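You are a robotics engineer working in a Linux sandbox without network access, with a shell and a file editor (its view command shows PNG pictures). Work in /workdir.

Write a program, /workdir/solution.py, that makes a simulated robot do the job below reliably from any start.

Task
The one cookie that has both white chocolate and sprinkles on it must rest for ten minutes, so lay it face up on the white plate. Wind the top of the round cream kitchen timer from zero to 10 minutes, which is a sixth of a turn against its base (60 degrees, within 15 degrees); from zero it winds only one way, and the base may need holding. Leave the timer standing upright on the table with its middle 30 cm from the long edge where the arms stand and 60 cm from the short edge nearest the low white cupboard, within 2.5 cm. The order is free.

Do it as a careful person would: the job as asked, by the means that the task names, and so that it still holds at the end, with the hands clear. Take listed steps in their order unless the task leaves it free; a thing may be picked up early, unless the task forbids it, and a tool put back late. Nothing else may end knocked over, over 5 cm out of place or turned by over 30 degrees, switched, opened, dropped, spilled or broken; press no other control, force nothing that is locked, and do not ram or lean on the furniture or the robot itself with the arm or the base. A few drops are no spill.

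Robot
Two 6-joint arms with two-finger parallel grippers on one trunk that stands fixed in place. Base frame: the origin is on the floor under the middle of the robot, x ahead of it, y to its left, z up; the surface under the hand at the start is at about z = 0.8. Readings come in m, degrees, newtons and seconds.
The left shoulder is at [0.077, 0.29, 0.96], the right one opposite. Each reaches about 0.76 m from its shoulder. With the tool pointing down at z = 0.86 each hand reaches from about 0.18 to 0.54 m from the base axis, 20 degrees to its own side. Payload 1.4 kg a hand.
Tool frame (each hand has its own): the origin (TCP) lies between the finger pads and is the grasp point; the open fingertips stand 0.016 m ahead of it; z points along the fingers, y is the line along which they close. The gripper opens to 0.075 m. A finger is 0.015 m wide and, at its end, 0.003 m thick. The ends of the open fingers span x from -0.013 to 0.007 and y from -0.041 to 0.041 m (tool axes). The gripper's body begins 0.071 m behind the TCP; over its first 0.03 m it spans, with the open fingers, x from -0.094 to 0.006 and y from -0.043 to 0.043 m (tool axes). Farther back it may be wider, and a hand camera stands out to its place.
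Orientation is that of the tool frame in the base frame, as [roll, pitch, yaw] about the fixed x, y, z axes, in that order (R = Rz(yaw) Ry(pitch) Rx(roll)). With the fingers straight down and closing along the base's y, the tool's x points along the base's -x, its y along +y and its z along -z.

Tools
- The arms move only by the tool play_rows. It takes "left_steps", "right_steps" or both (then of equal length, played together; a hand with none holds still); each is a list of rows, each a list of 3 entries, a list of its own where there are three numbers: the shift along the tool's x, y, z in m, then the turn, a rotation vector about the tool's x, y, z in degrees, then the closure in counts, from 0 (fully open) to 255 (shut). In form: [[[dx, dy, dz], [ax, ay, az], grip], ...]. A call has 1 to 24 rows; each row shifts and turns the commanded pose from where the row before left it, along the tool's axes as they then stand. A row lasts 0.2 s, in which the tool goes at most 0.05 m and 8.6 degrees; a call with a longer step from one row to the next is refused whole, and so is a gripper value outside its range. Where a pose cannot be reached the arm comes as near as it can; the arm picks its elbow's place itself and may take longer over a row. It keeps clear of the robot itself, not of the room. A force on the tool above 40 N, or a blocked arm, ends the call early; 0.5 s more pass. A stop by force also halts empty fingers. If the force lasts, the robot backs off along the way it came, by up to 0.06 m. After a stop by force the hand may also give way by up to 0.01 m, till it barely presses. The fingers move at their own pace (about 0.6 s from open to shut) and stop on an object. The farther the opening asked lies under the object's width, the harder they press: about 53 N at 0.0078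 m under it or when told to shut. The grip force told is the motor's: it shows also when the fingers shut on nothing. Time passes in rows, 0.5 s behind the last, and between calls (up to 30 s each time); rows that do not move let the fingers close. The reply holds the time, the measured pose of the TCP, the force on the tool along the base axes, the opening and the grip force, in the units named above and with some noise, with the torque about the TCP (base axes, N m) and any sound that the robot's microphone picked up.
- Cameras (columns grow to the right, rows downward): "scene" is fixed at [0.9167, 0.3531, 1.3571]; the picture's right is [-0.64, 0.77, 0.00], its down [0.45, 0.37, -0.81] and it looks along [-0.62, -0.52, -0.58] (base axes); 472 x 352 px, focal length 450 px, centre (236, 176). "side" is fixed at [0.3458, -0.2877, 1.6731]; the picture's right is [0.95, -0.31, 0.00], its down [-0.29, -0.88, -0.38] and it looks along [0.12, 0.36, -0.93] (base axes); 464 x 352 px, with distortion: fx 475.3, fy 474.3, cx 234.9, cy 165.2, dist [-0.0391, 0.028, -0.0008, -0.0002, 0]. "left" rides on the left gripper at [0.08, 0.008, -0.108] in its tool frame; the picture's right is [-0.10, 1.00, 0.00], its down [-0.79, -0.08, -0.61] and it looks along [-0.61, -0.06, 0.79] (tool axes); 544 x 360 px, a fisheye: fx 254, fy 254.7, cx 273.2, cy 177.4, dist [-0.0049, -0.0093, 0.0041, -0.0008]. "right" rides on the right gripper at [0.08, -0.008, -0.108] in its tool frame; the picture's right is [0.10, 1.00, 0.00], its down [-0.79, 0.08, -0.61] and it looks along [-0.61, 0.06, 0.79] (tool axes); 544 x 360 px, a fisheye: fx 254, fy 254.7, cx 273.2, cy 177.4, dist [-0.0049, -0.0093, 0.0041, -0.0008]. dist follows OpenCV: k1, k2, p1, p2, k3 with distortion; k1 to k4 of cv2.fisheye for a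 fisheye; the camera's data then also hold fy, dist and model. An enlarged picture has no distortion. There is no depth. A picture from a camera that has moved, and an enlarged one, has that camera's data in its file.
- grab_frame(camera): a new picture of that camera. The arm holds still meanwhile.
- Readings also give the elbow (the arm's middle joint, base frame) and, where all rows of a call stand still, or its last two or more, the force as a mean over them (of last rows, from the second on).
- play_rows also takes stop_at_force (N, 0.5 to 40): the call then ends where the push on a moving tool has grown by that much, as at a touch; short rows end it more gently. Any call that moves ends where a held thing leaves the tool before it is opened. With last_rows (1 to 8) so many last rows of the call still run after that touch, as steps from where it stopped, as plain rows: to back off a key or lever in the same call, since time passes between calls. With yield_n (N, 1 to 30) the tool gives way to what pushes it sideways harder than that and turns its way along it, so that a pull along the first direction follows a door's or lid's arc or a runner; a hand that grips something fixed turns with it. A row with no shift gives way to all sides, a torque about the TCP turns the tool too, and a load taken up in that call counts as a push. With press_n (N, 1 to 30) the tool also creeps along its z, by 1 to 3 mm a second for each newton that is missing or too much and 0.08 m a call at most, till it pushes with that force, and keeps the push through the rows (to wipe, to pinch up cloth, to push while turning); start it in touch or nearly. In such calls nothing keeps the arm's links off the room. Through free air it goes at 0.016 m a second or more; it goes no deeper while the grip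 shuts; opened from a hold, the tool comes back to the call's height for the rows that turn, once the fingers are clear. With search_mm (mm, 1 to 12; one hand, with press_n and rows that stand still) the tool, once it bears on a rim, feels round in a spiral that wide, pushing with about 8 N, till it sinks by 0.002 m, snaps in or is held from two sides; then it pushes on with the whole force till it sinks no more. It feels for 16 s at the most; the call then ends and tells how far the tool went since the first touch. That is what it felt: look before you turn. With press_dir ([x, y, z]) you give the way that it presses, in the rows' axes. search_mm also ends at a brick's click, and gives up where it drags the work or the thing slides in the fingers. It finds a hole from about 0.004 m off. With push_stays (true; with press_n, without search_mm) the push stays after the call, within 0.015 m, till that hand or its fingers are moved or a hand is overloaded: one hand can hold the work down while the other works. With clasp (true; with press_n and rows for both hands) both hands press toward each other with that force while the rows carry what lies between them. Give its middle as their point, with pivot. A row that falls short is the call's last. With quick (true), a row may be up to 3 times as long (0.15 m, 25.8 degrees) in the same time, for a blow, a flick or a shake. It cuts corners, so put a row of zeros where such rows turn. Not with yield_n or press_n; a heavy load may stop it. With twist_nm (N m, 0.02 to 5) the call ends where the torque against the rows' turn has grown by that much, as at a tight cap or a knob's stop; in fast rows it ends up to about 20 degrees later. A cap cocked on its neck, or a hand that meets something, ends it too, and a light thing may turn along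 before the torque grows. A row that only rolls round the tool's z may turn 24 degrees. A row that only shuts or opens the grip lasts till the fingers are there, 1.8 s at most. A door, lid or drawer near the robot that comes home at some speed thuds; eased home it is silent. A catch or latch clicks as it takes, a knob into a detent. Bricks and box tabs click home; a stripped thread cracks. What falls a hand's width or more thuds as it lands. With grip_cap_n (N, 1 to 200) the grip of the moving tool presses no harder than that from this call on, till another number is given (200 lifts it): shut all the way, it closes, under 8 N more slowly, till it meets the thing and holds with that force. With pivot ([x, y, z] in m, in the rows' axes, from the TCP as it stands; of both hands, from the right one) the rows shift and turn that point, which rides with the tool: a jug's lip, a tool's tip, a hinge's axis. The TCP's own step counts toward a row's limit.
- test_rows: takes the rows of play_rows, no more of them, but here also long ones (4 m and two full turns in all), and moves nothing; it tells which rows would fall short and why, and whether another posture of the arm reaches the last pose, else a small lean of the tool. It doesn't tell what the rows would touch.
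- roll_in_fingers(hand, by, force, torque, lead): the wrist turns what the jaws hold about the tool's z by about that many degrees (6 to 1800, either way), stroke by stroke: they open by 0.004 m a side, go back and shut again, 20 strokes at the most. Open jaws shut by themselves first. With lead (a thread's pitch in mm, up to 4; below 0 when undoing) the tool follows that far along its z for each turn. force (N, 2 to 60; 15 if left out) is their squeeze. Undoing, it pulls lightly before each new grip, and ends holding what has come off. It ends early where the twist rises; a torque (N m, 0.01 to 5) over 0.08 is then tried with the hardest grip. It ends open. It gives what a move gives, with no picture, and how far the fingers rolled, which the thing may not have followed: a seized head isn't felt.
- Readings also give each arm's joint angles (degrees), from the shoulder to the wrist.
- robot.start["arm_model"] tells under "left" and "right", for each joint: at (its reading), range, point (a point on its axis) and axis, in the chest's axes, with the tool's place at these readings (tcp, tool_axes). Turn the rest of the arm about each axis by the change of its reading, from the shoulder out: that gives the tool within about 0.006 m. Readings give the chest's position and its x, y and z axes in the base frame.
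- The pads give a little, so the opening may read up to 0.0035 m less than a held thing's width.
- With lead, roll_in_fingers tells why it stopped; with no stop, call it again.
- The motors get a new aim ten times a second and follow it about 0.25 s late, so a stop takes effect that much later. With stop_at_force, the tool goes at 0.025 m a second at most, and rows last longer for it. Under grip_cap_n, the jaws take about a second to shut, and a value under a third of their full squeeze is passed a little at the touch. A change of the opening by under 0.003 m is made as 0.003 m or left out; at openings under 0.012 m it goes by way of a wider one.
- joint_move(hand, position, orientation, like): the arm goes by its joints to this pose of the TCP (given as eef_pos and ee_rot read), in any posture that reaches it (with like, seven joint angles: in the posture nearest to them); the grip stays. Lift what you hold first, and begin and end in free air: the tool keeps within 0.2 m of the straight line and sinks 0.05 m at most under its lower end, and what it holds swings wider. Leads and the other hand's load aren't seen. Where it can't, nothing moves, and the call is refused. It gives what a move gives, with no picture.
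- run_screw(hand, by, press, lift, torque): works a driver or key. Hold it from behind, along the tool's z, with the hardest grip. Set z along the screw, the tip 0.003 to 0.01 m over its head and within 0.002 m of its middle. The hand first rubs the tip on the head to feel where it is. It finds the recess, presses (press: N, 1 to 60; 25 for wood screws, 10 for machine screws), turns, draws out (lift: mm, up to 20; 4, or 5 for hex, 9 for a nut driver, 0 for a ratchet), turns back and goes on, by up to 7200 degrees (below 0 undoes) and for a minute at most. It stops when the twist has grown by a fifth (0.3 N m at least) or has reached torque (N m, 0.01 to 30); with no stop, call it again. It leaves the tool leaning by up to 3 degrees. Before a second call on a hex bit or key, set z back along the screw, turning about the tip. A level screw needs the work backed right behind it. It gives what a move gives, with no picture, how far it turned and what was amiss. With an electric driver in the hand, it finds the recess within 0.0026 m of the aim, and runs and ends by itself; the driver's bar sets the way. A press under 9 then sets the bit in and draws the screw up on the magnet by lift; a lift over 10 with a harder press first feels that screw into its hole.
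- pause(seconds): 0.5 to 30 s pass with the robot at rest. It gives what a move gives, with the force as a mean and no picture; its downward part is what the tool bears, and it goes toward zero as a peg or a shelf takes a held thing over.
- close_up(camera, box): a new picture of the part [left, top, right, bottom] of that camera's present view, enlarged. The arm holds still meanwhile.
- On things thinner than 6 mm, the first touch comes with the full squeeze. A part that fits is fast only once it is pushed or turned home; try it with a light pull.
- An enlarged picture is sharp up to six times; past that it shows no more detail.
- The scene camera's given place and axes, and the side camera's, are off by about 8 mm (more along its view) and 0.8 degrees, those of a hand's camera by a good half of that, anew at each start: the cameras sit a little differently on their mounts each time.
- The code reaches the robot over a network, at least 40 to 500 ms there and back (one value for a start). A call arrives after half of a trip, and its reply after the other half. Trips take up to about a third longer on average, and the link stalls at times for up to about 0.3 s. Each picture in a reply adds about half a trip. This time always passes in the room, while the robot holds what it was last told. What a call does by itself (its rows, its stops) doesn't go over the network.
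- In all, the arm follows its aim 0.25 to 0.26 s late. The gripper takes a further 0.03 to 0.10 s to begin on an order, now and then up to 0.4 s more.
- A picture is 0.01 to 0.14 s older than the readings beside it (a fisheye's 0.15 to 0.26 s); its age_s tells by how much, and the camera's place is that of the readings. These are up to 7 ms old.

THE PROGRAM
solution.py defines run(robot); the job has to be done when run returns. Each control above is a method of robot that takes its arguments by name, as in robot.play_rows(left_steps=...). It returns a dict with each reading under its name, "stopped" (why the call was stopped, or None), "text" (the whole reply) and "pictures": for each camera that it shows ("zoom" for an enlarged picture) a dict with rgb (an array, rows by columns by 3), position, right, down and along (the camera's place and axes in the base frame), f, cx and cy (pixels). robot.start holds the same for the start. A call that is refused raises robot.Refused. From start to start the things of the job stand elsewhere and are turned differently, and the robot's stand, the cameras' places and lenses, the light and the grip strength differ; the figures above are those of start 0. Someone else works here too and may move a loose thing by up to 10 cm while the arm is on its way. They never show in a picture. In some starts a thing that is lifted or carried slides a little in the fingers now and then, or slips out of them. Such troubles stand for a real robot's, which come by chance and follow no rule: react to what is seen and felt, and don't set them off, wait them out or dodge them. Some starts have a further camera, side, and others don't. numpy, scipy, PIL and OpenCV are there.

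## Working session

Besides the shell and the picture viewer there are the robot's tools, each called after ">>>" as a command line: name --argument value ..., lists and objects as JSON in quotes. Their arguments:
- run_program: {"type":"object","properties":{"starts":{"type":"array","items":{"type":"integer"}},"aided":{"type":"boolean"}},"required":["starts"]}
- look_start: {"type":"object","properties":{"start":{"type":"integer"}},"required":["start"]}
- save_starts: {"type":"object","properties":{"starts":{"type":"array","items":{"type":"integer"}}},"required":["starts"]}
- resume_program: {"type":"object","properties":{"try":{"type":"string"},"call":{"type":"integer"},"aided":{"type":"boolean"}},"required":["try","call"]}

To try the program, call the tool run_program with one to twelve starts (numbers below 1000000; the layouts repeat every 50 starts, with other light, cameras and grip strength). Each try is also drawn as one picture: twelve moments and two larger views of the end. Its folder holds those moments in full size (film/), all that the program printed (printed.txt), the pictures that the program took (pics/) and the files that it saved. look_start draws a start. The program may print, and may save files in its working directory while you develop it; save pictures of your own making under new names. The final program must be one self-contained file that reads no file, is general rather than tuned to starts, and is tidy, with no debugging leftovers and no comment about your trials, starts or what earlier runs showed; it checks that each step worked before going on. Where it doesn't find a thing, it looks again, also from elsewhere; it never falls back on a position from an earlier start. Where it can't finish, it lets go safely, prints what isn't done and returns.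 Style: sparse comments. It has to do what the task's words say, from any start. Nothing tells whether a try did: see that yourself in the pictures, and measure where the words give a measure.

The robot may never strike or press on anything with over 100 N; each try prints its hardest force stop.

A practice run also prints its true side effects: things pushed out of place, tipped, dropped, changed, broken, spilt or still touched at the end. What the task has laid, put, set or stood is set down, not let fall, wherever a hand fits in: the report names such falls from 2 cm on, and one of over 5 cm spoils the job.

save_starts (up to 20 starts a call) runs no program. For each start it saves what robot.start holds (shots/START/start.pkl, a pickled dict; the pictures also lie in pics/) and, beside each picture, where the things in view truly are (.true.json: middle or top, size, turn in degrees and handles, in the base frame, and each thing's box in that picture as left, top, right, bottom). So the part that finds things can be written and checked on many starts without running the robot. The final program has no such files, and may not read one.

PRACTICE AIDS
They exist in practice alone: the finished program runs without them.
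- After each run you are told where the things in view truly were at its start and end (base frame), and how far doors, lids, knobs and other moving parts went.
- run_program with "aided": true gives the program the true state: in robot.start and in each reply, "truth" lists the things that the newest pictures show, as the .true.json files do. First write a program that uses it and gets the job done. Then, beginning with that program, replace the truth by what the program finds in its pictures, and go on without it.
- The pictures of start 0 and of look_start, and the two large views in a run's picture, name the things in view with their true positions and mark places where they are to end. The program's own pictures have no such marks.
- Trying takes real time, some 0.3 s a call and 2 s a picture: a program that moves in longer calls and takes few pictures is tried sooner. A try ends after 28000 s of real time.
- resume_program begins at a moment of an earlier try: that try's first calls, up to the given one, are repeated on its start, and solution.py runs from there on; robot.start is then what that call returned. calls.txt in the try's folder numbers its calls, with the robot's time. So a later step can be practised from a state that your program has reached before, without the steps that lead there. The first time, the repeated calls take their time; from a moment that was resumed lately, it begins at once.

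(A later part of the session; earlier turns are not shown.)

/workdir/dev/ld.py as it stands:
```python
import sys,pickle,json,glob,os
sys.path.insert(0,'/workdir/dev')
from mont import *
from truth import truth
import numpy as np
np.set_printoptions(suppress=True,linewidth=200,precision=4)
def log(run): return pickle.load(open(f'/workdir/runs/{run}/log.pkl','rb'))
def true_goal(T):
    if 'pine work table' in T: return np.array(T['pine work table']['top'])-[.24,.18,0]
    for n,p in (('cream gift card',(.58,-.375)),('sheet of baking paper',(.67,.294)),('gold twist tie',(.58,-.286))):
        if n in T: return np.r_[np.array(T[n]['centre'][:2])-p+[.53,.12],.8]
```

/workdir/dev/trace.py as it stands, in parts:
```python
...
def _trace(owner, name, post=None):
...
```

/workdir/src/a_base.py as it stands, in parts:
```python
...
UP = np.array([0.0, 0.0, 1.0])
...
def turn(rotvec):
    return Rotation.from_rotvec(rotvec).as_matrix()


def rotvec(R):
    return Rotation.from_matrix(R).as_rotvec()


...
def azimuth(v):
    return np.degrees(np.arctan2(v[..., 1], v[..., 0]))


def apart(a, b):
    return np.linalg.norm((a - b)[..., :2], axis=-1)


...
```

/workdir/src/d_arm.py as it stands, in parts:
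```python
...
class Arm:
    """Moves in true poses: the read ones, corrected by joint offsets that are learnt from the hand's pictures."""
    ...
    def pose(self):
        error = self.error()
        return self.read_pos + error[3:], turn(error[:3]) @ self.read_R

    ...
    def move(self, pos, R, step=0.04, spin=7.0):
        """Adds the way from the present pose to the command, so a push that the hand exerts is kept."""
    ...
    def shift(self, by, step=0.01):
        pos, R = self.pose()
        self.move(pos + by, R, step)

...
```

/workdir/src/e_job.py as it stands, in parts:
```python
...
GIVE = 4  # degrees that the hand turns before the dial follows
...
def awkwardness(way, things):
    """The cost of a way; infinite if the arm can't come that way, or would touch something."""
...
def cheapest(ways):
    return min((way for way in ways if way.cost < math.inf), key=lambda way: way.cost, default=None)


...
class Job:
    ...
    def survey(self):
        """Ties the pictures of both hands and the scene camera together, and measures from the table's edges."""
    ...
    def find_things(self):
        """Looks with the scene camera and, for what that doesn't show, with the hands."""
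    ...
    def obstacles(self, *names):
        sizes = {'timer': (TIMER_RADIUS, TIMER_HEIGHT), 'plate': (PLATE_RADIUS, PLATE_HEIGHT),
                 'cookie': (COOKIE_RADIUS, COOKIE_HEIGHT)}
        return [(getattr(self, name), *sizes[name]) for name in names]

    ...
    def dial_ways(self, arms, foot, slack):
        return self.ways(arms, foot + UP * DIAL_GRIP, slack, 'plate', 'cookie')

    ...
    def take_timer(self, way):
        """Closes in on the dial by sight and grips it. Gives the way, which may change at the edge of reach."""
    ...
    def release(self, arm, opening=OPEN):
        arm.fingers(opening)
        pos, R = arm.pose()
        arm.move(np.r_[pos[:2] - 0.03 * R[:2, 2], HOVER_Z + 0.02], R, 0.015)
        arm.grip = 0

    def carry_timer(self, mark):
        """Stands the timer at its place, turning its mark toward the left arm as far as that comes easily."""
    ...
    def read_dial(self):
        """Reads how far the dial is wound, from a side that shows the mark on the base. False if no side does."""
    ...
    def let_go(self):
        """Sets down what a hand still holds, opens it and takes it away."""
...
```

```bash
cd /workdir && cat src/a_base.py src/c_find.py
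```

```text
"""Lays the sprinkled cookie on the plate, stands the timer at its place and winds it to ten minutes."""
import collections
import contextlib
import copy
import itertools
import math

import cv2
import numpy as np
from scipy.optimize import least_squares, minimize
from scipy.spatial.transform import Rotation

UP = np.array([0.0, 0.0, 1.0])
TABLE_Z = 0.8
CELL = 0.0015


def unit(v):
    return v / np.linalg.norm(v, axis=-1, keepdims=True)


def turn(rotvec):
    return Rotation.from_rotvec(rotvec).as_matrix()


def rotvec(R):
    return Rotation.from_matrix(R).as_rotvec()


def wrap(degrees):
    return (degrees + 180) % 360 - 180


def toward(degrees):
    a = np.radians(degrees)
    return np.stack([np.cos(a), np.sin(a), np.zeros_like(a)], -1)


def azimuth(v):
    return np.degrees(np.arctan2(v[..., 1], v[..., 0]))


def apart(a, b):
    return np.linalg.norm((a - b)[..., :2], axis=-1)


def blur(image, sigma):
    return cv2.GaussianBlur(image, (0, 0), sigma)


def grid(x0, x1, y0, y1, step, z):
    x, y = np.meshgrid(np.arange(x0, x1, step), np.arange(y0, y1, step), indexing='ij')
    return np.stack([x, y, np.full_like(x, z)], -1)


def tool_axes(heading, tilt):
    """Fingers closing level, leaning from straight down toward the heading (degrees)."""
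    return Rotation.from_euler('yz', [-tilt, heading], degrees=True).as_matrix() @ np.diag([-1.0, 1.0, -1.0])


class View:
    """A picture with its camera. `clear` is 1 where the robot does not hide the room."""

    def __init__(self, pic, camera):
        self.camera, self.rgb = camera, pic['rgb']
        self.clear = np.ones(self.rgb.shape[:2], np.float32)
        self.pos = np.array(pic['position'], float)
        self.pivot = self.pos
        u, _, vt = np.linalg.svd(np.array([pic['right'], pic['down'], pic['along']], float).T)
        self.R = self.given_R = u @ vt
        self.f = np.array([pic['f'], pic.get('fy', pic['f'])], float)
        self.centre = np.array([pic['cx'], pic['cy']]) - 0.5
        self.model = pic.get('model')
        self.dist = np.array(pic.get('dist', []), float)

    def moved(self, error):
        """The view turned by error[:3] about its pivot and shifted by error[3:]."""
        view, Q = copy.copy(self), turn(error[:3])
        view.R, view.pivot = Q @ self.R, self.pivot + error[3:]
        view.pos = view.pivot + Q @ (self.pos - self.pivot)
        return view

    def project(self, points):
        q = (points - self.pos) @ self.R
        r = np.maximum(np.hypot(q[..., 0], q[..., 1]), 1e-9)
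        angle = np.arctan2(r, q[..., 2])
        if self.model == 'fisheye':
            ok, out = angle < 1.1, angle * np.polyval(np.r_[self.dist[::-1], 1], angle ** 2)
        else:
            ok, out = angle < 0.9, np.tan(np.minimum(angle, 0.9))
            if self.model:
                out = out * np.polyval(np.r_[self.dist[[4, 1, 0]], 1], out ** 2)
        return np.where(ok[..., None], q[..., :2] * (out / r)[..., None] * self.f + self.centre, -1e4)

    def sample(self, points, image):
        """The image's values at these points of the room, and how far each is in clear view."""
        px = self.project(points).astype(np.float32)
        flat = px.reshape(-1, px.shape[-2], 2)
        values = cv2.remap(image, flat, None, cv2.INTER_LINEAR, borderMode=cv2.BORDER_REPLICATE)
        seen = cv2.remap(self.clear, flat, None, cv2.INTER_LINEAR) > 0.99
        return values.reshape(px.shape[:-1] + image.shape[2:]), seen.reshape(px.shape[:-1])

    def land(self, rays):
        """Where rays, given in the camera's axes, meet the table."""
        d = rays @ self.R.T
        return self.pos + d * ((TABLE_Z - self.pos[2]) / np.minimum(d[:, 2], -1e-3))[:, None]

    def blurriness(self, points):
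        """The length of a pixel on a level surface at these points."""
        ray = points - self.pos
        return (ray ** 2).sum(-1) / (abs(ray[..., 2]) * self.f[0] + 1e-6)


def logs(view):
    return np.log(view.rgb.astype(np.float32) + 12)


def paleness(view):
    """High on white and cream things, low on the wood, and much the same in light and shade."""
    return logs(view) @ np.float32([-1, 0, 1])


def pinkness(view):
    return logs(view) @ np.float32([1, -2, 1])


def colour_steps(views, outward, span, depths):
    """For lines across the way outward (degrees), at these depths: how much the colour changes all along each."""
    line = np.arange(*span, 0.004)[:, None] * toward(outward + 90) + TABLE_Z * UP
    points = line + depths[:, None, None] * toward(outward)
    steps = []
    for view in views:
        colour, seen = view.sample(points, logs(view))
        seen &= view.blurriness(points) < 0.005
        change = colour[4:] - colour[:-4]
        step = 2 * (change[..., 2] - change[..., 0]) + abs(change[..., 1])
        steps.append(np.ma.array(step, mask=~(seen[4:] & seen[:-4])))
    steps = np.ma.hstack(steps)
    return np.pad(np.where(steps.count(1) > 60, np.ma.median(steps, 1).filled(0), 0), 2)


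def table_corner(views):
    """Where the long edge at the arms meets the short edge to their right, and the table's turn."""
    sides = (180, (-0.35, 0.35), np.arange(-0.42, -0.11, CELL)), (270, (0.32, 0.75), np.arange(0.25, 0.62, CELL))
    trials = {slant: [colour_steps(views, outward + slant, *rest) for outward, *rest in sides]
              for slant in np.arange(-3, 3.1, 0.5)}
    slant = max(trials, key=lambda slant: sum(steps.max() for steps in trials[slant]))
    corner = TABLE_Z * UP
    for (outward, _, depths), steps in zip(sides, trials[slant]):
        first = np.argmax(steps > 0.2)
        if steps[first] <= 0.2:
            return None
        corner = corner + toward(outward + slant) * depths[first + steps[first:first + 4].argmax()]
    return corner, slant


def radii(reach, step):
    k = np.arange(-round(reach / step), round(reach / step) + 1) * step
    return np.meshgrid(k, k, indexing='ij')


def mean_under(values, seen, shape):
    """The mean of the seen values under this shape about each cell; nan where too little is seen."""
    shape = shape.astype(np.float32) / shape.sum()
    share = cv2.filter2D(seen.astype(np.float32), -1, shape, borderType=cv2.BORDER_CONSTANT)
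    total = cv2.filter2D(values * seen, -1, shape, borderType=cv2.BORDER_CONSTANT)
    return np.where(share > 0.5, total / np.maximum(share, 0.5), np.nan)


def peaks(score, points, least, gap):
    score, found = np.nan_to_num(score, nan=-9.0), []
    while score.max() > least and len(found) < 10:
        point = points.reshape(-1, 3)[score.argmax()]
        found.append(np.r_[point[:2], TABLE_Z])
        score[apart(points, point) < gap] = -9
    return found


def pale_discs(view, area, radius, height, least):
    """Places where a disc of this size, at this height, is paler than all that lies round it."""
    step = radius / 14
    points = grid(*area, step, TABLE_Z + height)
    pale, seen = view.sample(points, paleness(view))
    x, y = radii(radius * 1.4, step)
    r, angle = np.hypot(x, y) / radius, np.degrees(np.arctan2(y, x))
    steps = []
    for way in range(0, 360, 45):
        sector = abs(wrap(angle - way)) < 30
        steps.append(mean_under(pale, seen, sector & (r > 0.6) & (r < 0.98))
                     - mean_under(pale, seen, sector & (r > 1.02) & (r < 1.4)))
    steps = np.sort(np.nan_to_num(steps), 0)
    return peaks(steps[1:6].mean(0), points, least, radius)


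def scale_print():
    """The dial's scale, unrolled: rows of 0.5 mm from the top down, a column to each degree."""
    fine = np.zeros((200, 1440), np.float32)

    def row(height):
        return round((SCALE_TOP - height) * 1e4)

    fine[row(0.035):row(0.0338)] = 0.7
    for minute in range(60):
        fine[row(0.039 if minute % 5 else 0.0428):row(0.035), 24 * minute + 58 - 1440:][:, :4] = 0.7
    for minute in (0, 10, 20, 40, 50):
        text = cv2.putText(np.zeros((80, 140), np.uint8), str(minute), (10, 65), cv2.FONT_HERSHEY_SIMPLEX, 2, 255, 9)
        x, y, w, h = cv2.boundingRect(text)
        half = 15 * len(str(minute))
        glyphs = cv2.resize(text[y:y + h, x:x + w], (2 * half, 52), interpolation=cv2.INTER_AREA)
        fine[row(0.0489):row(0.0437), 24 * minute + 60 - half:][:, :2 * half] = glyphs / 255
    fine = np.roll(fine, -58, 1)
    return blur(np.tile(cv2.resize(fine, (360, 40), interpolation=cv2.INTER_AREA), 2), 0.6)[:, :480]


TIMER_RADIUS = 0.031
SCALE_TOP = 0.051
SCALE = scale_print()


def ink(view, point):
    """How much darker than its surroundings each pixel is, at the size of print on a thing at this point."""
    per_mm = view.f[0] * 0.001 / np.linalg.norm(point - view.pos)
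    grey = blur(view.rgb.astype(np.float32).mean(-1), 0.25 * per_mm)
    size = 2 * round(1.5 * per_mm) + 1
    paper = cv2.morphologyEx(grey, cv2.MORPH_CLOSE, cv2.getStructuringElement(cv2.MORPH_ELLIPSE, (size, size)))
    return np.sqrt(np.clip(1 - grey / (paper + 1), 0.01, 0.5))


def unroll(view, image, foot, angles, heights):
    return view.sample(foot + TIMER_RADIUS * toward(angles) + UP * heights[:, None, None], image)[0]


def slide(scale, strip):
    return cv2.matchTemplate(scale, strip, cv2.TM_CCOEFF_NORMED)[0] * (strip.std() > 0.01)


def upright(strip):
    """The ticks and numerals alone, as any dark rim looks like the line under them."""
    return strip - strip.mean(1, keepdims=True)


def fit_timer(view, guess, height_doubt):
    """Lays the printed scale on the picture. Gives the likeness and the middle of the timer's foot."""
    marks = ink(view, guess)
    angles = azimuth(view.pos - guess) + np.arange(-52, 53)

    def strip(foot, play=0):
        return unroll(view, marks, foot, angles, SCALE_TOP - 0.0005 * (np.arange(-play, 40 + play) + 0.5))

    def cost(foot):
        return 0.01 * ((foot[2] - TABLE_Z) / height_doubt) ** 2 - slide(SCALE, strip(foot)).max()

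    def polish(foot):
        ray = unit(foot + UP * 0.04 - view.pos)
        foot = min((foot + ray * k for k in np.arange(-0.07, 0.07, 0.003)), key=cost)
        simplex = foot + np.array([0 * UP, ray * 0.003, across * 0.002, UP * 0.0005])
        foot = minimize(cost, foot, method='Nelder-Mead', options=dict(initial_simplex=simplex, xatol=2e-4, fatol=1e-3)).x
        return np.minimum(slide(SCALE, strip(foot)), slide(upright(SCALE), upright(strip(foot)))).max(), foot

    across, play, trials = unit(np.cross(guess - view.pos, UP)), 56, []
    for side in np.arange(-0.014, 0.0141, 0.002):
        tall = strip(guess + across * side, play)
        scores = np.array([slide(SCALE, tall[k:k + 40]).max() for k in range(2 * play + 1)])
        for _ in range(2):
            k = scores.argmax()
            trials.append((scores[k], guess + across * side + UP * 0.0005 * (play - k)))
            scores[max(k - 12, 0):k + 12] = 0
    trials.sort(key=lambda trial: -trial[0])
    return max((polish(foot) for _, foot in trials[:4]), key=lambda fit: fit[0])


def zero_likeness(view, foot):
    """For each whole degree of bearing, how well the numerals fit with their zero there."""
    first = round(azimuth(view.pos - foot)) - 60
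    strip = unroll(view, ink(view, foot), foot, first + np.arange(121), SCALE_TOP - 0.0005 * (np.arange(30) + 0.5))
    return slide(SCALE[:30], strip)[(first - np.arange(360)) % 360]


def find_mark(view, foot):
    """The bearing of the red mark on the timer's base, if this picture shows it."""
    angles = azimuth(view.pos - foot) + np.arange(-70, 71)
    red = unroll(view, logs(view) @ np.float32([1, -1, 0]), foot, angles, np.arange(0.026, 0.0315, 0.0005))
    red = np.median(red, 0)
    stripe = red[6:-6] - np.maximum(red[:-12], red[12:])
    if stripe.max() > 0.2:
        near = slice(max(stripe.argmax() - 4, 0), stripe.argmax() + 5)
        return wrap(np.average(angles[6:-6][near], weights=stripe[near].clip(0)))
    return None


def cookie_scores(view, area, step, floor):
    """For each place: how plainly it shows a round rim, a chocolate half, and sprinkles on that half."""
    points = grid(*area, step, floor + 0.002)
    colour, seen = view.sample(points, logs(view))
    colour = blur(colour, 0.0007 / step)
    slope = np.sqrt(sum((np.gradient(colour, step * 1000, axis=k) ** 2).sum(-1) for k in (0, 1)))
    edge = np.tanh(slope / 0.08)
    x, y = radii(0.05, step)
    ray = points.mean((0, 1)) - view.pos
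    forward = unit(ray[:2])
    stretch = 1 + min(0.12 * np.linalg.norm(ray[:2]) / abs(ray[2]), 0.35)
    r = np.hypot((x * forward[0] + y * forward[1]) / stretch, x * forward[1] - y * forward[0])
    rim = mean_under(edge, seen, abs(r - 0.0245) < 0.003) - mean_under(edge, seen, abs(r - 0.032) < 0.003)
    pale, seen = view.sample(points + UP * 0.0055, paleness(view))
    pink, _ = view.sample(points + UP * 0.0065, pinkness(view))
    specks = np.sqrt(cv2.cornerMinEigenVal(view.sample(points + UP * 0.0065, logs(view)[..., 1])[0], 3).clip(0))
    topping, out = np.full(rim.shape, -9.0), np.hypot(x, y)

    def excess(values, here, there):
        return mean_under(values, seen, here) - mean_under(values, seen, there)

    for way in toward(np.arange(0, 360, 30)):
        ahead = x * way[0] + y * way[1]
        heap = np.hypot(x - 0.014 * way[0], y - 0.014 * way[1]) < 0.007
        bare, dipped = (out < 0.021) & (ahead < -0.002), (out < 0.022) & (ahead > 0.007) & ~heap
        beside = (abs(out - 0.037) < 0.005) & (ahead < 0)
        signs = (excess(pale, dipped, bare), 1.5 * excess(pink, heap, dipped), 6 * excess(specks, heap, bare),
                 2 * excess(pale, beside, bare) + 0.16)
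        topping = np.fmax(topping, np.min(signs, 0))
    return points, rim, topping
```

```bash
cd /workdir && cat dev/mk.sh dev/trace.py dev/vw.py; ls dev runs | head -120
```

```text
cd /workdir; cat src/a_base.py src/b_reg.py src/c_find.py src/d_arm.py src/e_job.py > solution.py
[ "$1" = final ] || cat dev/trace.py >> solution.py
for f in "$@"; do [ -f "dev/$f.py" ] && cat "dev/$f.py" >> solution.py; done
python -c "import ast;ast.parse(open('/workdir/solution.py').read())"


import pickle, time, functools, traceback
LOG, LINES = [], []
class Rec:
    def __init__(self, robot):
        self._r = robot; self.start = robot.start; self.Refused = robot.Refused; self.t = 0; LOG.append(('start', {}, robot.start))
    def __getattr__(self, name):
        f = getattr(self._r, name)
        def g(**kw):
            r = f(**kw); LOG.append((name, kw, r)); CLOCK[0] = r.get('time_s', CLOCK[0])
            if r.get('heard'): LINES.append('HEARD %s' % r['heard']); print('heard', r['heard'], len(LOG) - 1)
            return r
        return g
CLOCK = [0]; DEPTH = [0]; VIEWS = {}
def _s(x):
    if isinstance(x, View): return 'V%d' % _keep(x)
    if isinstance(x, Arm): return x.side
    if isinstance(x, Way): return 'W(%s c%.1f %s h%.0f t%.0f)' % (x.arm.side, x.cost, _s(x.spot), x.heading, x.tilt)
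    if isinstance(x, np.ndarray) and x.shape == (3, 3): return 'R(h%.1f t%.1f r%.1f)' % (azimuth(x[:, 1]) - 90, math.degrees(math.acos(-x[2, 2])), math.degrees(math.asin(x[2, 1])))
    if isinstance(x, np.ndarray): return str((x * 1000).round(1).tolist()) if x.size < 7 else 'arr'
    if isinstance(x, (float, np.floating)): return '%.3f' % x
    if isinstance(x, (list, tuple)): return '(' + ' '.join(_s(y) for y in x[:6]) + ')'
    return 'f' if callable(x) else str(x)
def _keep(v):
    VIEWS.setdefault(id(v), (len(VIEWS), v)); return VIEWS[id(v)][0]
def _trace(owner, name, post=None):
    f = owner[name] if isinstance(owner, dict) else getattr(owner, name)
    @functools.wraps(f)
    def g(*a, **k):
        at = len(LINES); LINES.append('%3d %5.1f %s%s(%s)' % (len(LOG), CLOCK[0], '  ' * DEPTH[0], name, ', '.join(_s(x) for x in a if not isinstance(x, Job)))); DEPTH[0] += 1
        try:
            r = f(*a, **k); LINES[at] += ('' if r is None else ' -> ' + _s(r)) + (' ' + post(*a) if post else ''); return r
        except Exception as e:
            LINES[at] += ' !! %r' % e; raise
        finally: DEPTH[0] -= 1
    if isinstance(owner, dict): owner[name] = g
    else: setattr(owner, name, g)
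_pose = lambda a, *_: '@ %s o%.1f/%.1f f%s' % (_s(a.pose()), a.opening * 1000, a.squeeze, LOG[-1][2].get(a.side + '_wrist_force'))
for _n in ('move', 'fingers'): _trace(Arm, _n, _pose)
for _n in ('settle', 'glide', 'touch_down', 'park', 'pinch'): _trace(Arm, _n)
_trace(Arm, 'find_mount', lambda a, v: _s(a.mount))
_trace(Job, 'survey', lambda j: 'goal %s offs %s' % (_s(j.goal), [np.degrees(a.offsets).round(1).tolist() for a in j.arms]))
_trace(Job, 'read_dial', lambda j: 'zero %s wound %s' % (j.zero, j.wound))
_trace(Job, 'look', lambda j, a: 'err ' + _s(a.error()[3:]) + ' rest ' + _s(a.rest[3:]) + ' n%d' % len(a.samples))
for _n in ('meet_timer', 'sight_timer', 'find_timer', 'find_plate', 'sight_cookie', 'find_cookie', 'find_things', 'take_cookie', 'take_timer', 'carry_timer', 'lay_cookie', 'twist_dial', 'wind'): _trace(Job, _n)
for _n in ('fit_timer', 'find_mark'): _trace(globals(), _n)
_run = run
def run(robot):
    try: _run(Rec(robot))
    finally:
        open('trace.txt', 'w').write('\n'.join(LINES) + '\n')
        pickle.dump(LOG, open('log.pkl', 'wb')); pickle.dump({k: v.__dict__ for k, v in VIEWS.values()}, open('views.pkl', 'wb'))
import sys; sys.path.insert(0,'/workdir/dev')
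from ld import *
exec(''.join(open(f'/workdir/src/{n}.py').read() for n in ('a_base','b_reg','c_find','d_arm','e_job')))
def views(run):
    out={}
    for k,d in pickle.load(open(f'/workdir/runs/{run}/views.pkl','rb')).items():
        v=View.__new__(View); v.__dict__.update(d); out[k]=v
    return out
def zooms(run): return [(k,r['pictures']['zoom']) for k,(n,kw,r) in enumerate(log(run)) if n=='close_up']
class Replay:
    class Refused(Exception): pass
    def __init__(s,L): s.L=L; s.k=0; s.start=L[0][2]
    def __getattr__(s,name):
        def f(**kw):
            s.k+=1; assert s.L[s.k][0]==name,(s.k,name,s.L[s.k][0]); return s.L[s.k][2]
        return f
def surveyed(run):
    got={}
    te=globals()['table_corner']
    def spy(views,*a): got['views']=views; return te(views,*a)
    globals()['table_corner']=spy
    L=log(run)
    if run.startswith('012'): L=[L[k] for k in (0,10,11,13,14,15,16,17,2,3,5,6,7,8,9,18)]
    else: L=L[:1]+L[3:]
    j=Job(Replay(L))
    try: j.survey()
    except Setback as e: print(e)
    globals()['table_corner']=te
    return j,got['views']
def top(v,area=(0.05,.92,-.62,.62),step=.002):
    c,seen=v.sample(grid(*area,step,TABLE_Z),v.rgb); return (c*seen[...,None])[::-1,::-1]
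dev:
arm0.py
base.py
ds.py
e1.py
e2.py
e2b.py
e3.py
e4.py
e5.py
fitbox.py
ld.py
mk.sh
mont.py
raw.py
rec.py
reg.py
showL.py
sv
t_cal.py
t_ck.py
t_ck2.py
t_ck3.py
t_cmd.py
t_ed.py
t_f1.py
t_f2.py
t_f3.py
t_j.py
t_j2.py
t_mv.py
t_mv2.py
t_pl.py
t_plan.py
t_reach.py
t_reg.py
t_sv.py
t_td.py
t_tm.py
trace.py
truth.py
v1.py
v2.py
v3.py
v4.py
vw.py
x1.py
x2.py
x3.py
x4.py
x5.py
x6.py
x7.py

runs:
003_start0
004_start0
004_start1
004_start7
005_start20
006_start20
007_start10
008_start18
009_start10
010_start18
011_start10
012_start10
012_start14
012_start2
012_start23
012_start27
012_start4
012_start5
012_start6
012_start8
012_start9
013_start0
014_start0
015_start0
016_start0
017_start0
018_start0
019_start0
020_start0
021_start0
022_start0
023_start0
024_start0
025_start0
026_start0
027_start0
028_start0
029_start0
030_start0
031_start1
031_start2
031_start3
031_start4
031_start5
031_start6
031_start7
031_start8
032_start5
033_start5
034_start5
035_start5
036_start5
037_start5
038_start5
039_start5
040_start5
041_start0
042_start3
042_start4
042_start5
042_start6
042_start7
042_start8
043_start10
```

```bash
cd /workdir; ls runs | tail -40; grep -n "twist_dial" -A32 runs/045_start28/trace.txt | cut -c1-210 | head -80
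```

```text
032_start5
033_start5
034_start5
035_start5
036_start5
037_start5
038_start5
039_start5
040_start5
041_start0
042_start3
042_start4
042_start5
042_start6
042_start7
042_start8
043_start10
043_start11
043_start12
043_start13
043_start14
043_start15
043_start16
043_start17
043_start18
043_start19
043_start20
043_start9
044_start14
044_start18
044_start21
044_start22
044_start23
044_start24
044_start25
044_start26
045_start14
045_start22
045_start27
045_start28
188:133 237.2   twist_dial(63)
189-133 237.2     take_timer(W(left c0.4 [529.0, 173.8, 843.0] h15 t22)) -> W(left c0.4 [529.0, 173.8, 843.0] h15 t22)
190-133 237.2       glide(left, [492.7, 164.1, 901.7], R(h14.9 t22.0 r0.0))
191-133 237.2         move(left, [494.9, 184.1, 902.2], R(h-12.5 t26.2 r-0.9), 0.015, 6) @ ([496.0, 182.2, 903.6] R(h-13.3 t26.7 r-1.1)) o74.7/0.1 f[-5.0, 2.0, -1.5]
192-134 240.2         move(left, [492.7, 164.1, 901.7], R(h14.9 t22.0 r0.0), 0.015, 6) @ ([493.7, 163.5, 901.2] R(h15.1 t22.1 r-0.1)) o74.7/0.0 f[-3.1, 1.3, -0.8]
193-135 242.1       meet_timer(left) -> ([529.3, 174.1, 800.4] V30)
194-135 242.1         look(left) -> V29 err [-3.6, 6.7, -4.3] rest [-0.4, -1.9, 1.1] n10
195-136 242.1         sight_timer(V29, [529.0, 173.8, 800.0]) -> ([529.3, 174.1, 800.4] V30)
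196-137 242.1           fit_timer(V30, [529.0, 173.8, 800.0], 0.008) -> (0.788 [529.3, 174.1, 800.4])
197-137 242.1       settle(left, [490.4, 163.5, 871.4], R(h14.9 t22.0 r0.0))
198-137 242.1         move(left, [490.4, 163.5, 871.4], R(h14.9 t22.0 r0.0)) @ ([491.7, 162.6, 874.8] R(h15.1 t22.0 r-0.3)) o74.7/0.0 f[-3.4, 0.8, 1.3]
199-138 246.8       meet_timer(left) -> ([529.5, 174.1, 800.3] V32)
200-138 246.8         look(left) -> V31 err [-3.4, 6.8, -4.0] rest [-0.2, -1.5, 1.4] n11
201-139 246.8         sight_timer(V31, [529.0, 173.8, 800.0]) -> ([529.5, 174.1, 800.3] V32)
202-140 246.8           fit_timer(V32, [529.0, 173.8, 800.0], 0.008) -> (0.789 [529.5, 174.1, 800.3])
203-140 246.8       settle(left, [524.2, 172.5, 859.7], R(h14.9 t22.0 r0.0))
204-140 246.8         move(left, [524.2, 172.5, 859.7], R(h14.9 t22.0 r0.0)) @ ([521.7, 172.5, 857.2] R(h15.2 t22.3 r0.3)) o74.7/0.1 f[-2.3, 1.2, 1.3]
205-141 251.7         move(left, [524.2, 172.5, 859.7], R(h14.9 t22.0 r0.0)) @ ([523.5, 172.8, 858.3] R(h14.9 t22.3 r0.3)) o74.7/0.1 f[-5.7, 0.6, 0.0]
206-142 253.1       meet_timer(left) -> ([529.4, 174.1, 800.2] V34)
207-142 253.1         look(left) -> V33 err [-4.5, 4.2, -4.1] rest [-0.4, -4.0, 1.9] n12
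208-143 253.1         sight_timer(V33, [529.0, 173.8, 800.0]) -> ([529.4, 174.1, 800.2] V34)
209-144 253.1           fit_timer(V34, [529.0, 173.8, 800.0], 0.008) -> (0.766 [529.4, 174.1, 800.2])
210-144 253.1       settle(left, [524.2, 172.5, 859.7], R(h14.9 t22.0 r0.0))
211-144 253.1         move(left, [524.2, 172.5, 859.7], R(h14.9 t22.0 r0.0)) @ ([524.5, 171.3, 860.7] R(h14.8 t21.7 r0.1)) o74.7/0.1 f[-1.9, -0.6, -0.6]
212-145 258.0       fingers(left, 0) @ ([524.4, 172.0, 860.7] R(h14.7 t21.6 r0.2)) o60.6/44.1 f[-4.6, 0.6, -0.4]
213-146 260.2     move(left, [524.4, 172.0, 815.7], R(h14.7 t21.6 r0.2), 0.010) @ ([525.3, 172.0, 857.3] R(h13.7 t22.5 r0.0)) o60.6/44.1 f[0.2, -1.4, 17.9]
214-147 262.0     move(left, [525.9, 176.5, 857.3], R(h-52.3 t22.5 r0.0)) @ ([544.1, 167.7, 857.5] R(h-50.6 t27.9 r1.1)) o60.6/44.4 f[-0.9, 0.5, 13.0]
215-148 266.2     move(left, [543.9, 167.2, 857.5], R(h-52.3 t27.9 r1.1)) @ ([544.0, 167.2, 857.4] R(h-52.1 t28.0 r1.1)) o60.6/45.0 f[-5.4, 0.7, 10.2]
216-149 267.6     move(left, [544.0, 167.2, 899.1], R(h-52.1 t28.0 r1.1), 0.010) @ ([528.9, 173.2, 862.1] R(h-52.9 t23.0 r-1.5)) o60.6/43.9 f[-8.5, 1.0, 0.2]
217-150 269.4     fingers(left, 0.075) @ ([529.0, 172.9, 863.2] R(h-52.9 t23.1 r-1.5)) o74.7/0.0 f[0.7, 0.5, 0.6]
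218-151 271.4     move(left, [522.5, 182.7, 905.0], R(h-52.9 t23.1 r-1.5), 0.015) @ ([520.0, 182.7, 886.5] R(h-52.8 t21.3 r-2.2)) o74.7/0.1 f[0.9, -1.4, -1.9]
219-152 272.8   read_dial() -> True zero 60 wound 52
220-152 272.8     glide(left, [494.6, 202.7, 901.4], R(h-40.0 t30.0 r0.0))
--
227:156 279.2   twist_dial(11)
228-156 279.2     take_timer(W(left c0.1 [529.0, 173.8, 843.0] h-5 t22)) -> W(left c0.1 [529.0, 173.8, 843.0] h-5 t22)
229-156 279.2       glide(left, [491.6, 177.1, 901.7], R(h-5.1 t22.0 r-0.0))
230-156 279.2         move(left, [492.5, 191.3, 902.5], R(h-23.0 t25.9 r-0.5), 0.015, 6) @ ([492.7, 193.2, 908.0] R(h-22.6 t27.2 r-0.4)) o74.7/0.1 f[-7.1, 1.3, -0.5]
231-157 281.7         move(left, [491.6, 177.1, 901.7], R(h-5.1 t22.0 r-0.0), 0.015, 6) @ ([491.9, 177.1, 902.5] R(h-4.9 t21.8 r0.1)) o74.7/0.0 f[-4.1, 1.2, -1.4]
232-158 283.3       meet_timer(left) -> ([532.0, 173.9, 800.2] V38)
233-158 283.3         look(left) -> V37 err [-4.1, 6.9, -4.7] rest [-0.6, -0.6, 0.5] n14
234-159 283.3         sight_timer(V37, [529.0, 173.8, 800.0]) -> ([532.0, 173.9, 800.2] V38)
235-160 283.3           fit_timer(V38, [529.0, 173.8, 800.0], 0.008) -> (0.827 [532.0, 173.9, 800.2])
236-160 283.3       settle(left, [489.2, 177.3, 871.4], R(h-5.1 t22.0 r-0.0))
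237-160 283.3         move(left, [489.2, 177.3, 871.4], R(h-5.1 t22.0 r-0.0)) @ ([490.7, 177.5, 875.5] R(h-4.8 t22.4 r-0.2)) o74.7/0.1 f[0.9, 0.3, 2.0]
238-161 288.5         move(left, [489.2, 177.3, 871.4], R(h-5.1 t22.0 r-0.0)) @ ([489.8, 176.4, 871.0] R(h-4.9 t22.1 r-0.0)) o74.7/0.0 f[0.9, 0.5, 1.4]
239-162 289.9       meet_timer(left) -> ([531.9, 173.8, 800.6] V40)
240-162 289.9         look(left) -> V39 err [-3.7, 6.9, -4.1] rest [-0.4, -0.4, 1.2] n15
241-163 289.9         sight_timer(V39, [529.0, 173.8, 800.0]) -> ([531.9, 173.8, 800.6] V40)
242-164 289.9           fit_timer(V40, [529.0, 173.8, 800.0], 0.008) -> (0.824 [531.9, 173.8, 800.6])
243-164 289.9       settle(left, [524.1, 174.2, 859.7], R(h-5.1 t22.0 r-0.0))
244-164 289.9         move(left, [524.1, 174.2, 859.7], R(h-5.1 t22.0 r-0.0)) @ ([521.4, 171.2, 856.3] R(h-5.0 t21.9 r0.1)) o74.7/0.0 f[-5.1, 0.5, -0.8]
245-165 294.4         move(left, [524.1, 174.2, 859.7], R(h-5.1 t22.0 r-0.0)) @ ([524.2, 174.3, 860.5] R(h-4.9 t22.0 r0.2)) o74.7/0.0 f[-4.1, 0.1, 1.5]
246-166 295.8       meet_timer(left) -> ([531.8, 173.2, 800.3] V42)
247-166 295.8         look(left) -> V41 err [-4.8, 4.4, -4.8] rest [-0.7, -3.2, 1.3] n16
248-167 295.8         sight_timer(V41, [529.0, 173.8, 800.0]) -> ([531.8, 173.2, 800.3] V42)
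249-168 295.8           fit_timer(V42, [529.0, 173.8, 800.0], 0.008) -> (0.822 [531.8, 173.2, 800.3])
250-168 295.8       settle(left, [524.1, 174.2, 859.7], R(h-5.1 t22.0 r-0.0))
251-168 295.8         move(left, [524.1, 174.2, 859.7], R(h-5.1 t22.0 r-0.0)) @ ([524.8, 174.9, 861.3] R(h-5.1 t22.0 r0.3)) o74.7/0.0 f[-0.2, 0.0, 1.7]
252-169 300.3       fingers(left, 0) @ ([524.8, 175.0, 861.2] R(h-5.5 t22.0 r0.3)) o60.6/42.7 f[-0.3, -1.3, 1.4]
253-170 302.2     move(left, [524.8, 175.0, 816.2], R(h-5.5 t22.0 r0.3), 0.010) @ ([525.6, 174.6, 857.3] R(h-5.7 t23.3 r0.1)) o60.6/42.6 f[-2.6, -1.2, 19.8]
254-171 304.0     move(left, [525.9, 175.5, 857.3], R(h-20.5 t23.3 r0.1)) @ ([532.6, 172.4, 857.6] R(h-20.2 t25.5 r-0.1)) o60.6/43.2 f[-5.5, 0.4, 16.8]
255-172 305.6     move(left, [532.6, 172.4, 898.9], R(h-20.2 t25.5 r-0.1), 0.010) @ ([530.9, 173.6, 861.1] R(h-20.3 t23.5 r-0.3)) o60.6/43.1 f[-10.1, 1.8, 1.2]
256-173 307.5     fingers(left, 0.075) @ ([531.1, 173.2, 862.2] R(h-20.3 t23.5 r-0.4)) o74.7/0.1 f[0.3, 0.0, -0.4]
257-174 309.1     move(left, [520.0, 177.5, 905.0], R(h-20.3 t23.5 r-0.4), 0.015) @ ([514.6, 180.2, 884.2] R(h-20.2 t20.5 r-0.6)) o74.7/0.1 f[0.3, -0.2, -3.2]
258-175 310.5   read_dial() -> True zero 48 wound 56
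259-175 310.5     glide(left, [500.1, 208.2, 901.4], R(h-50.0 t30.0 r0.0))
```

```bash
cd /workdir && cat > dev/y1.py <<'EOF'


def twist_variant(self, by, press, sub, cap):
    arm, things = self.left, self.obstacles('plate', 'cookie')
    way = cheapest(way._replace(cost=way.cost + awkwardness(way._replace(heading=way.heading - by), things))
                   for way in self.dial_ways([arm], self.timer, 0))
    CAP[0] = cap
    self.take_timer(way)
    CAP[0] = 45
    self.zero, self.wound, self.read_at = self.zero - by, self.wound + by, None
    start, start_R = arm.pose()
    arm.shift(-UP * press)
    total = by + math.copysign(GIVE, by)
    worst = 0
    if not sub:
        for _ in range(4):
            pos, R = arm.pose()
            rest = total + math.degrees(rotvec(R @ start_R.T)[2])
            if abs(rest) < 1.5:
                break
            Q = turn(-UP * math.radians(rest))
            arm.move(self.timer + Q @ (pos - self.timer), Q @ R, spin=4)
        worst = apart(arm.pose()[0], start)
        arm.shift(UP * (press - start[2] + arm.pose()[0][2]))
    else:
        n = math.ceil(abs(total) / sub)
        for angle in np.r_[np.linspace(0, total, n + 1), total]:
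            Q = turn(-UP * math.radians(angle))
            pos = self.timer + Q @ (start - self.timer)
            arm.move(np.r_[pos[:2], arm.pose()[0][2]], Q @ start_R, spin=4)
            worst = max(worst, apart(arm.pose()[0], pos))
        arm.shift(UP * (press - start[2] + arm.pose()[0][2]))
    end = apart(arm.pose()[0], start)
    self.release(arm)
    return way, worst, end

CAP = [45]
_fingers = Arm.fingers
def fingers(self, opening, cap=200):
    return _fingers(self, opening, CAP[0] if cap == 45 else cap)
Arm.fingers = fingers
_trace(globals(), 'twist_variant')

def work(self):
    self.let_go(); self.survey(); self.find_things()
    for _ in range(3):
        try:
            if apart(self.timer, self.goal) < 0.015: break
            self.carry_timer(self.zero)
        except Setback as e: print(e)
        self.let_go(); self.find_things()
    out = []
    for name, v in (('A', (0.028, 0, 45)), ('B', (0.028, 14, 45)), ('C', (0.020, 14, 45)), ('D', (0.028, 14, 22)), ('E', (0.020, 0, 22))):
        try:
            if not self.read_dial():
                self.carry_timer(azimuth(self.goal - self.left.foot)); self.let_go(); self.find_things(); self.read_dial()
            line = name
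            for target in (65, 5):
                w0, p0 = self.wound, self.timer
                by = target - w0
                way, worst, end = twist_variant(self, by, *v)
                self.let_go(); self.find_things()
                ok = self.read_dial()
                line += ' | by %d t%d err %d%s moved %.1f worst %.1f' % (by, way.tilt, (self.wound - w0 - by) * np.sign(by), '' if ok else '?', apart(self.timer, p0) * 1000, worst * 1000)
            print(line)
        except Setback as e:
            print(name, e); self.let_go(); self.find_things()
    self.let_go()
Job.work = work
EOF
sh dev/mk.sh y1
```

```text
(no output)
```

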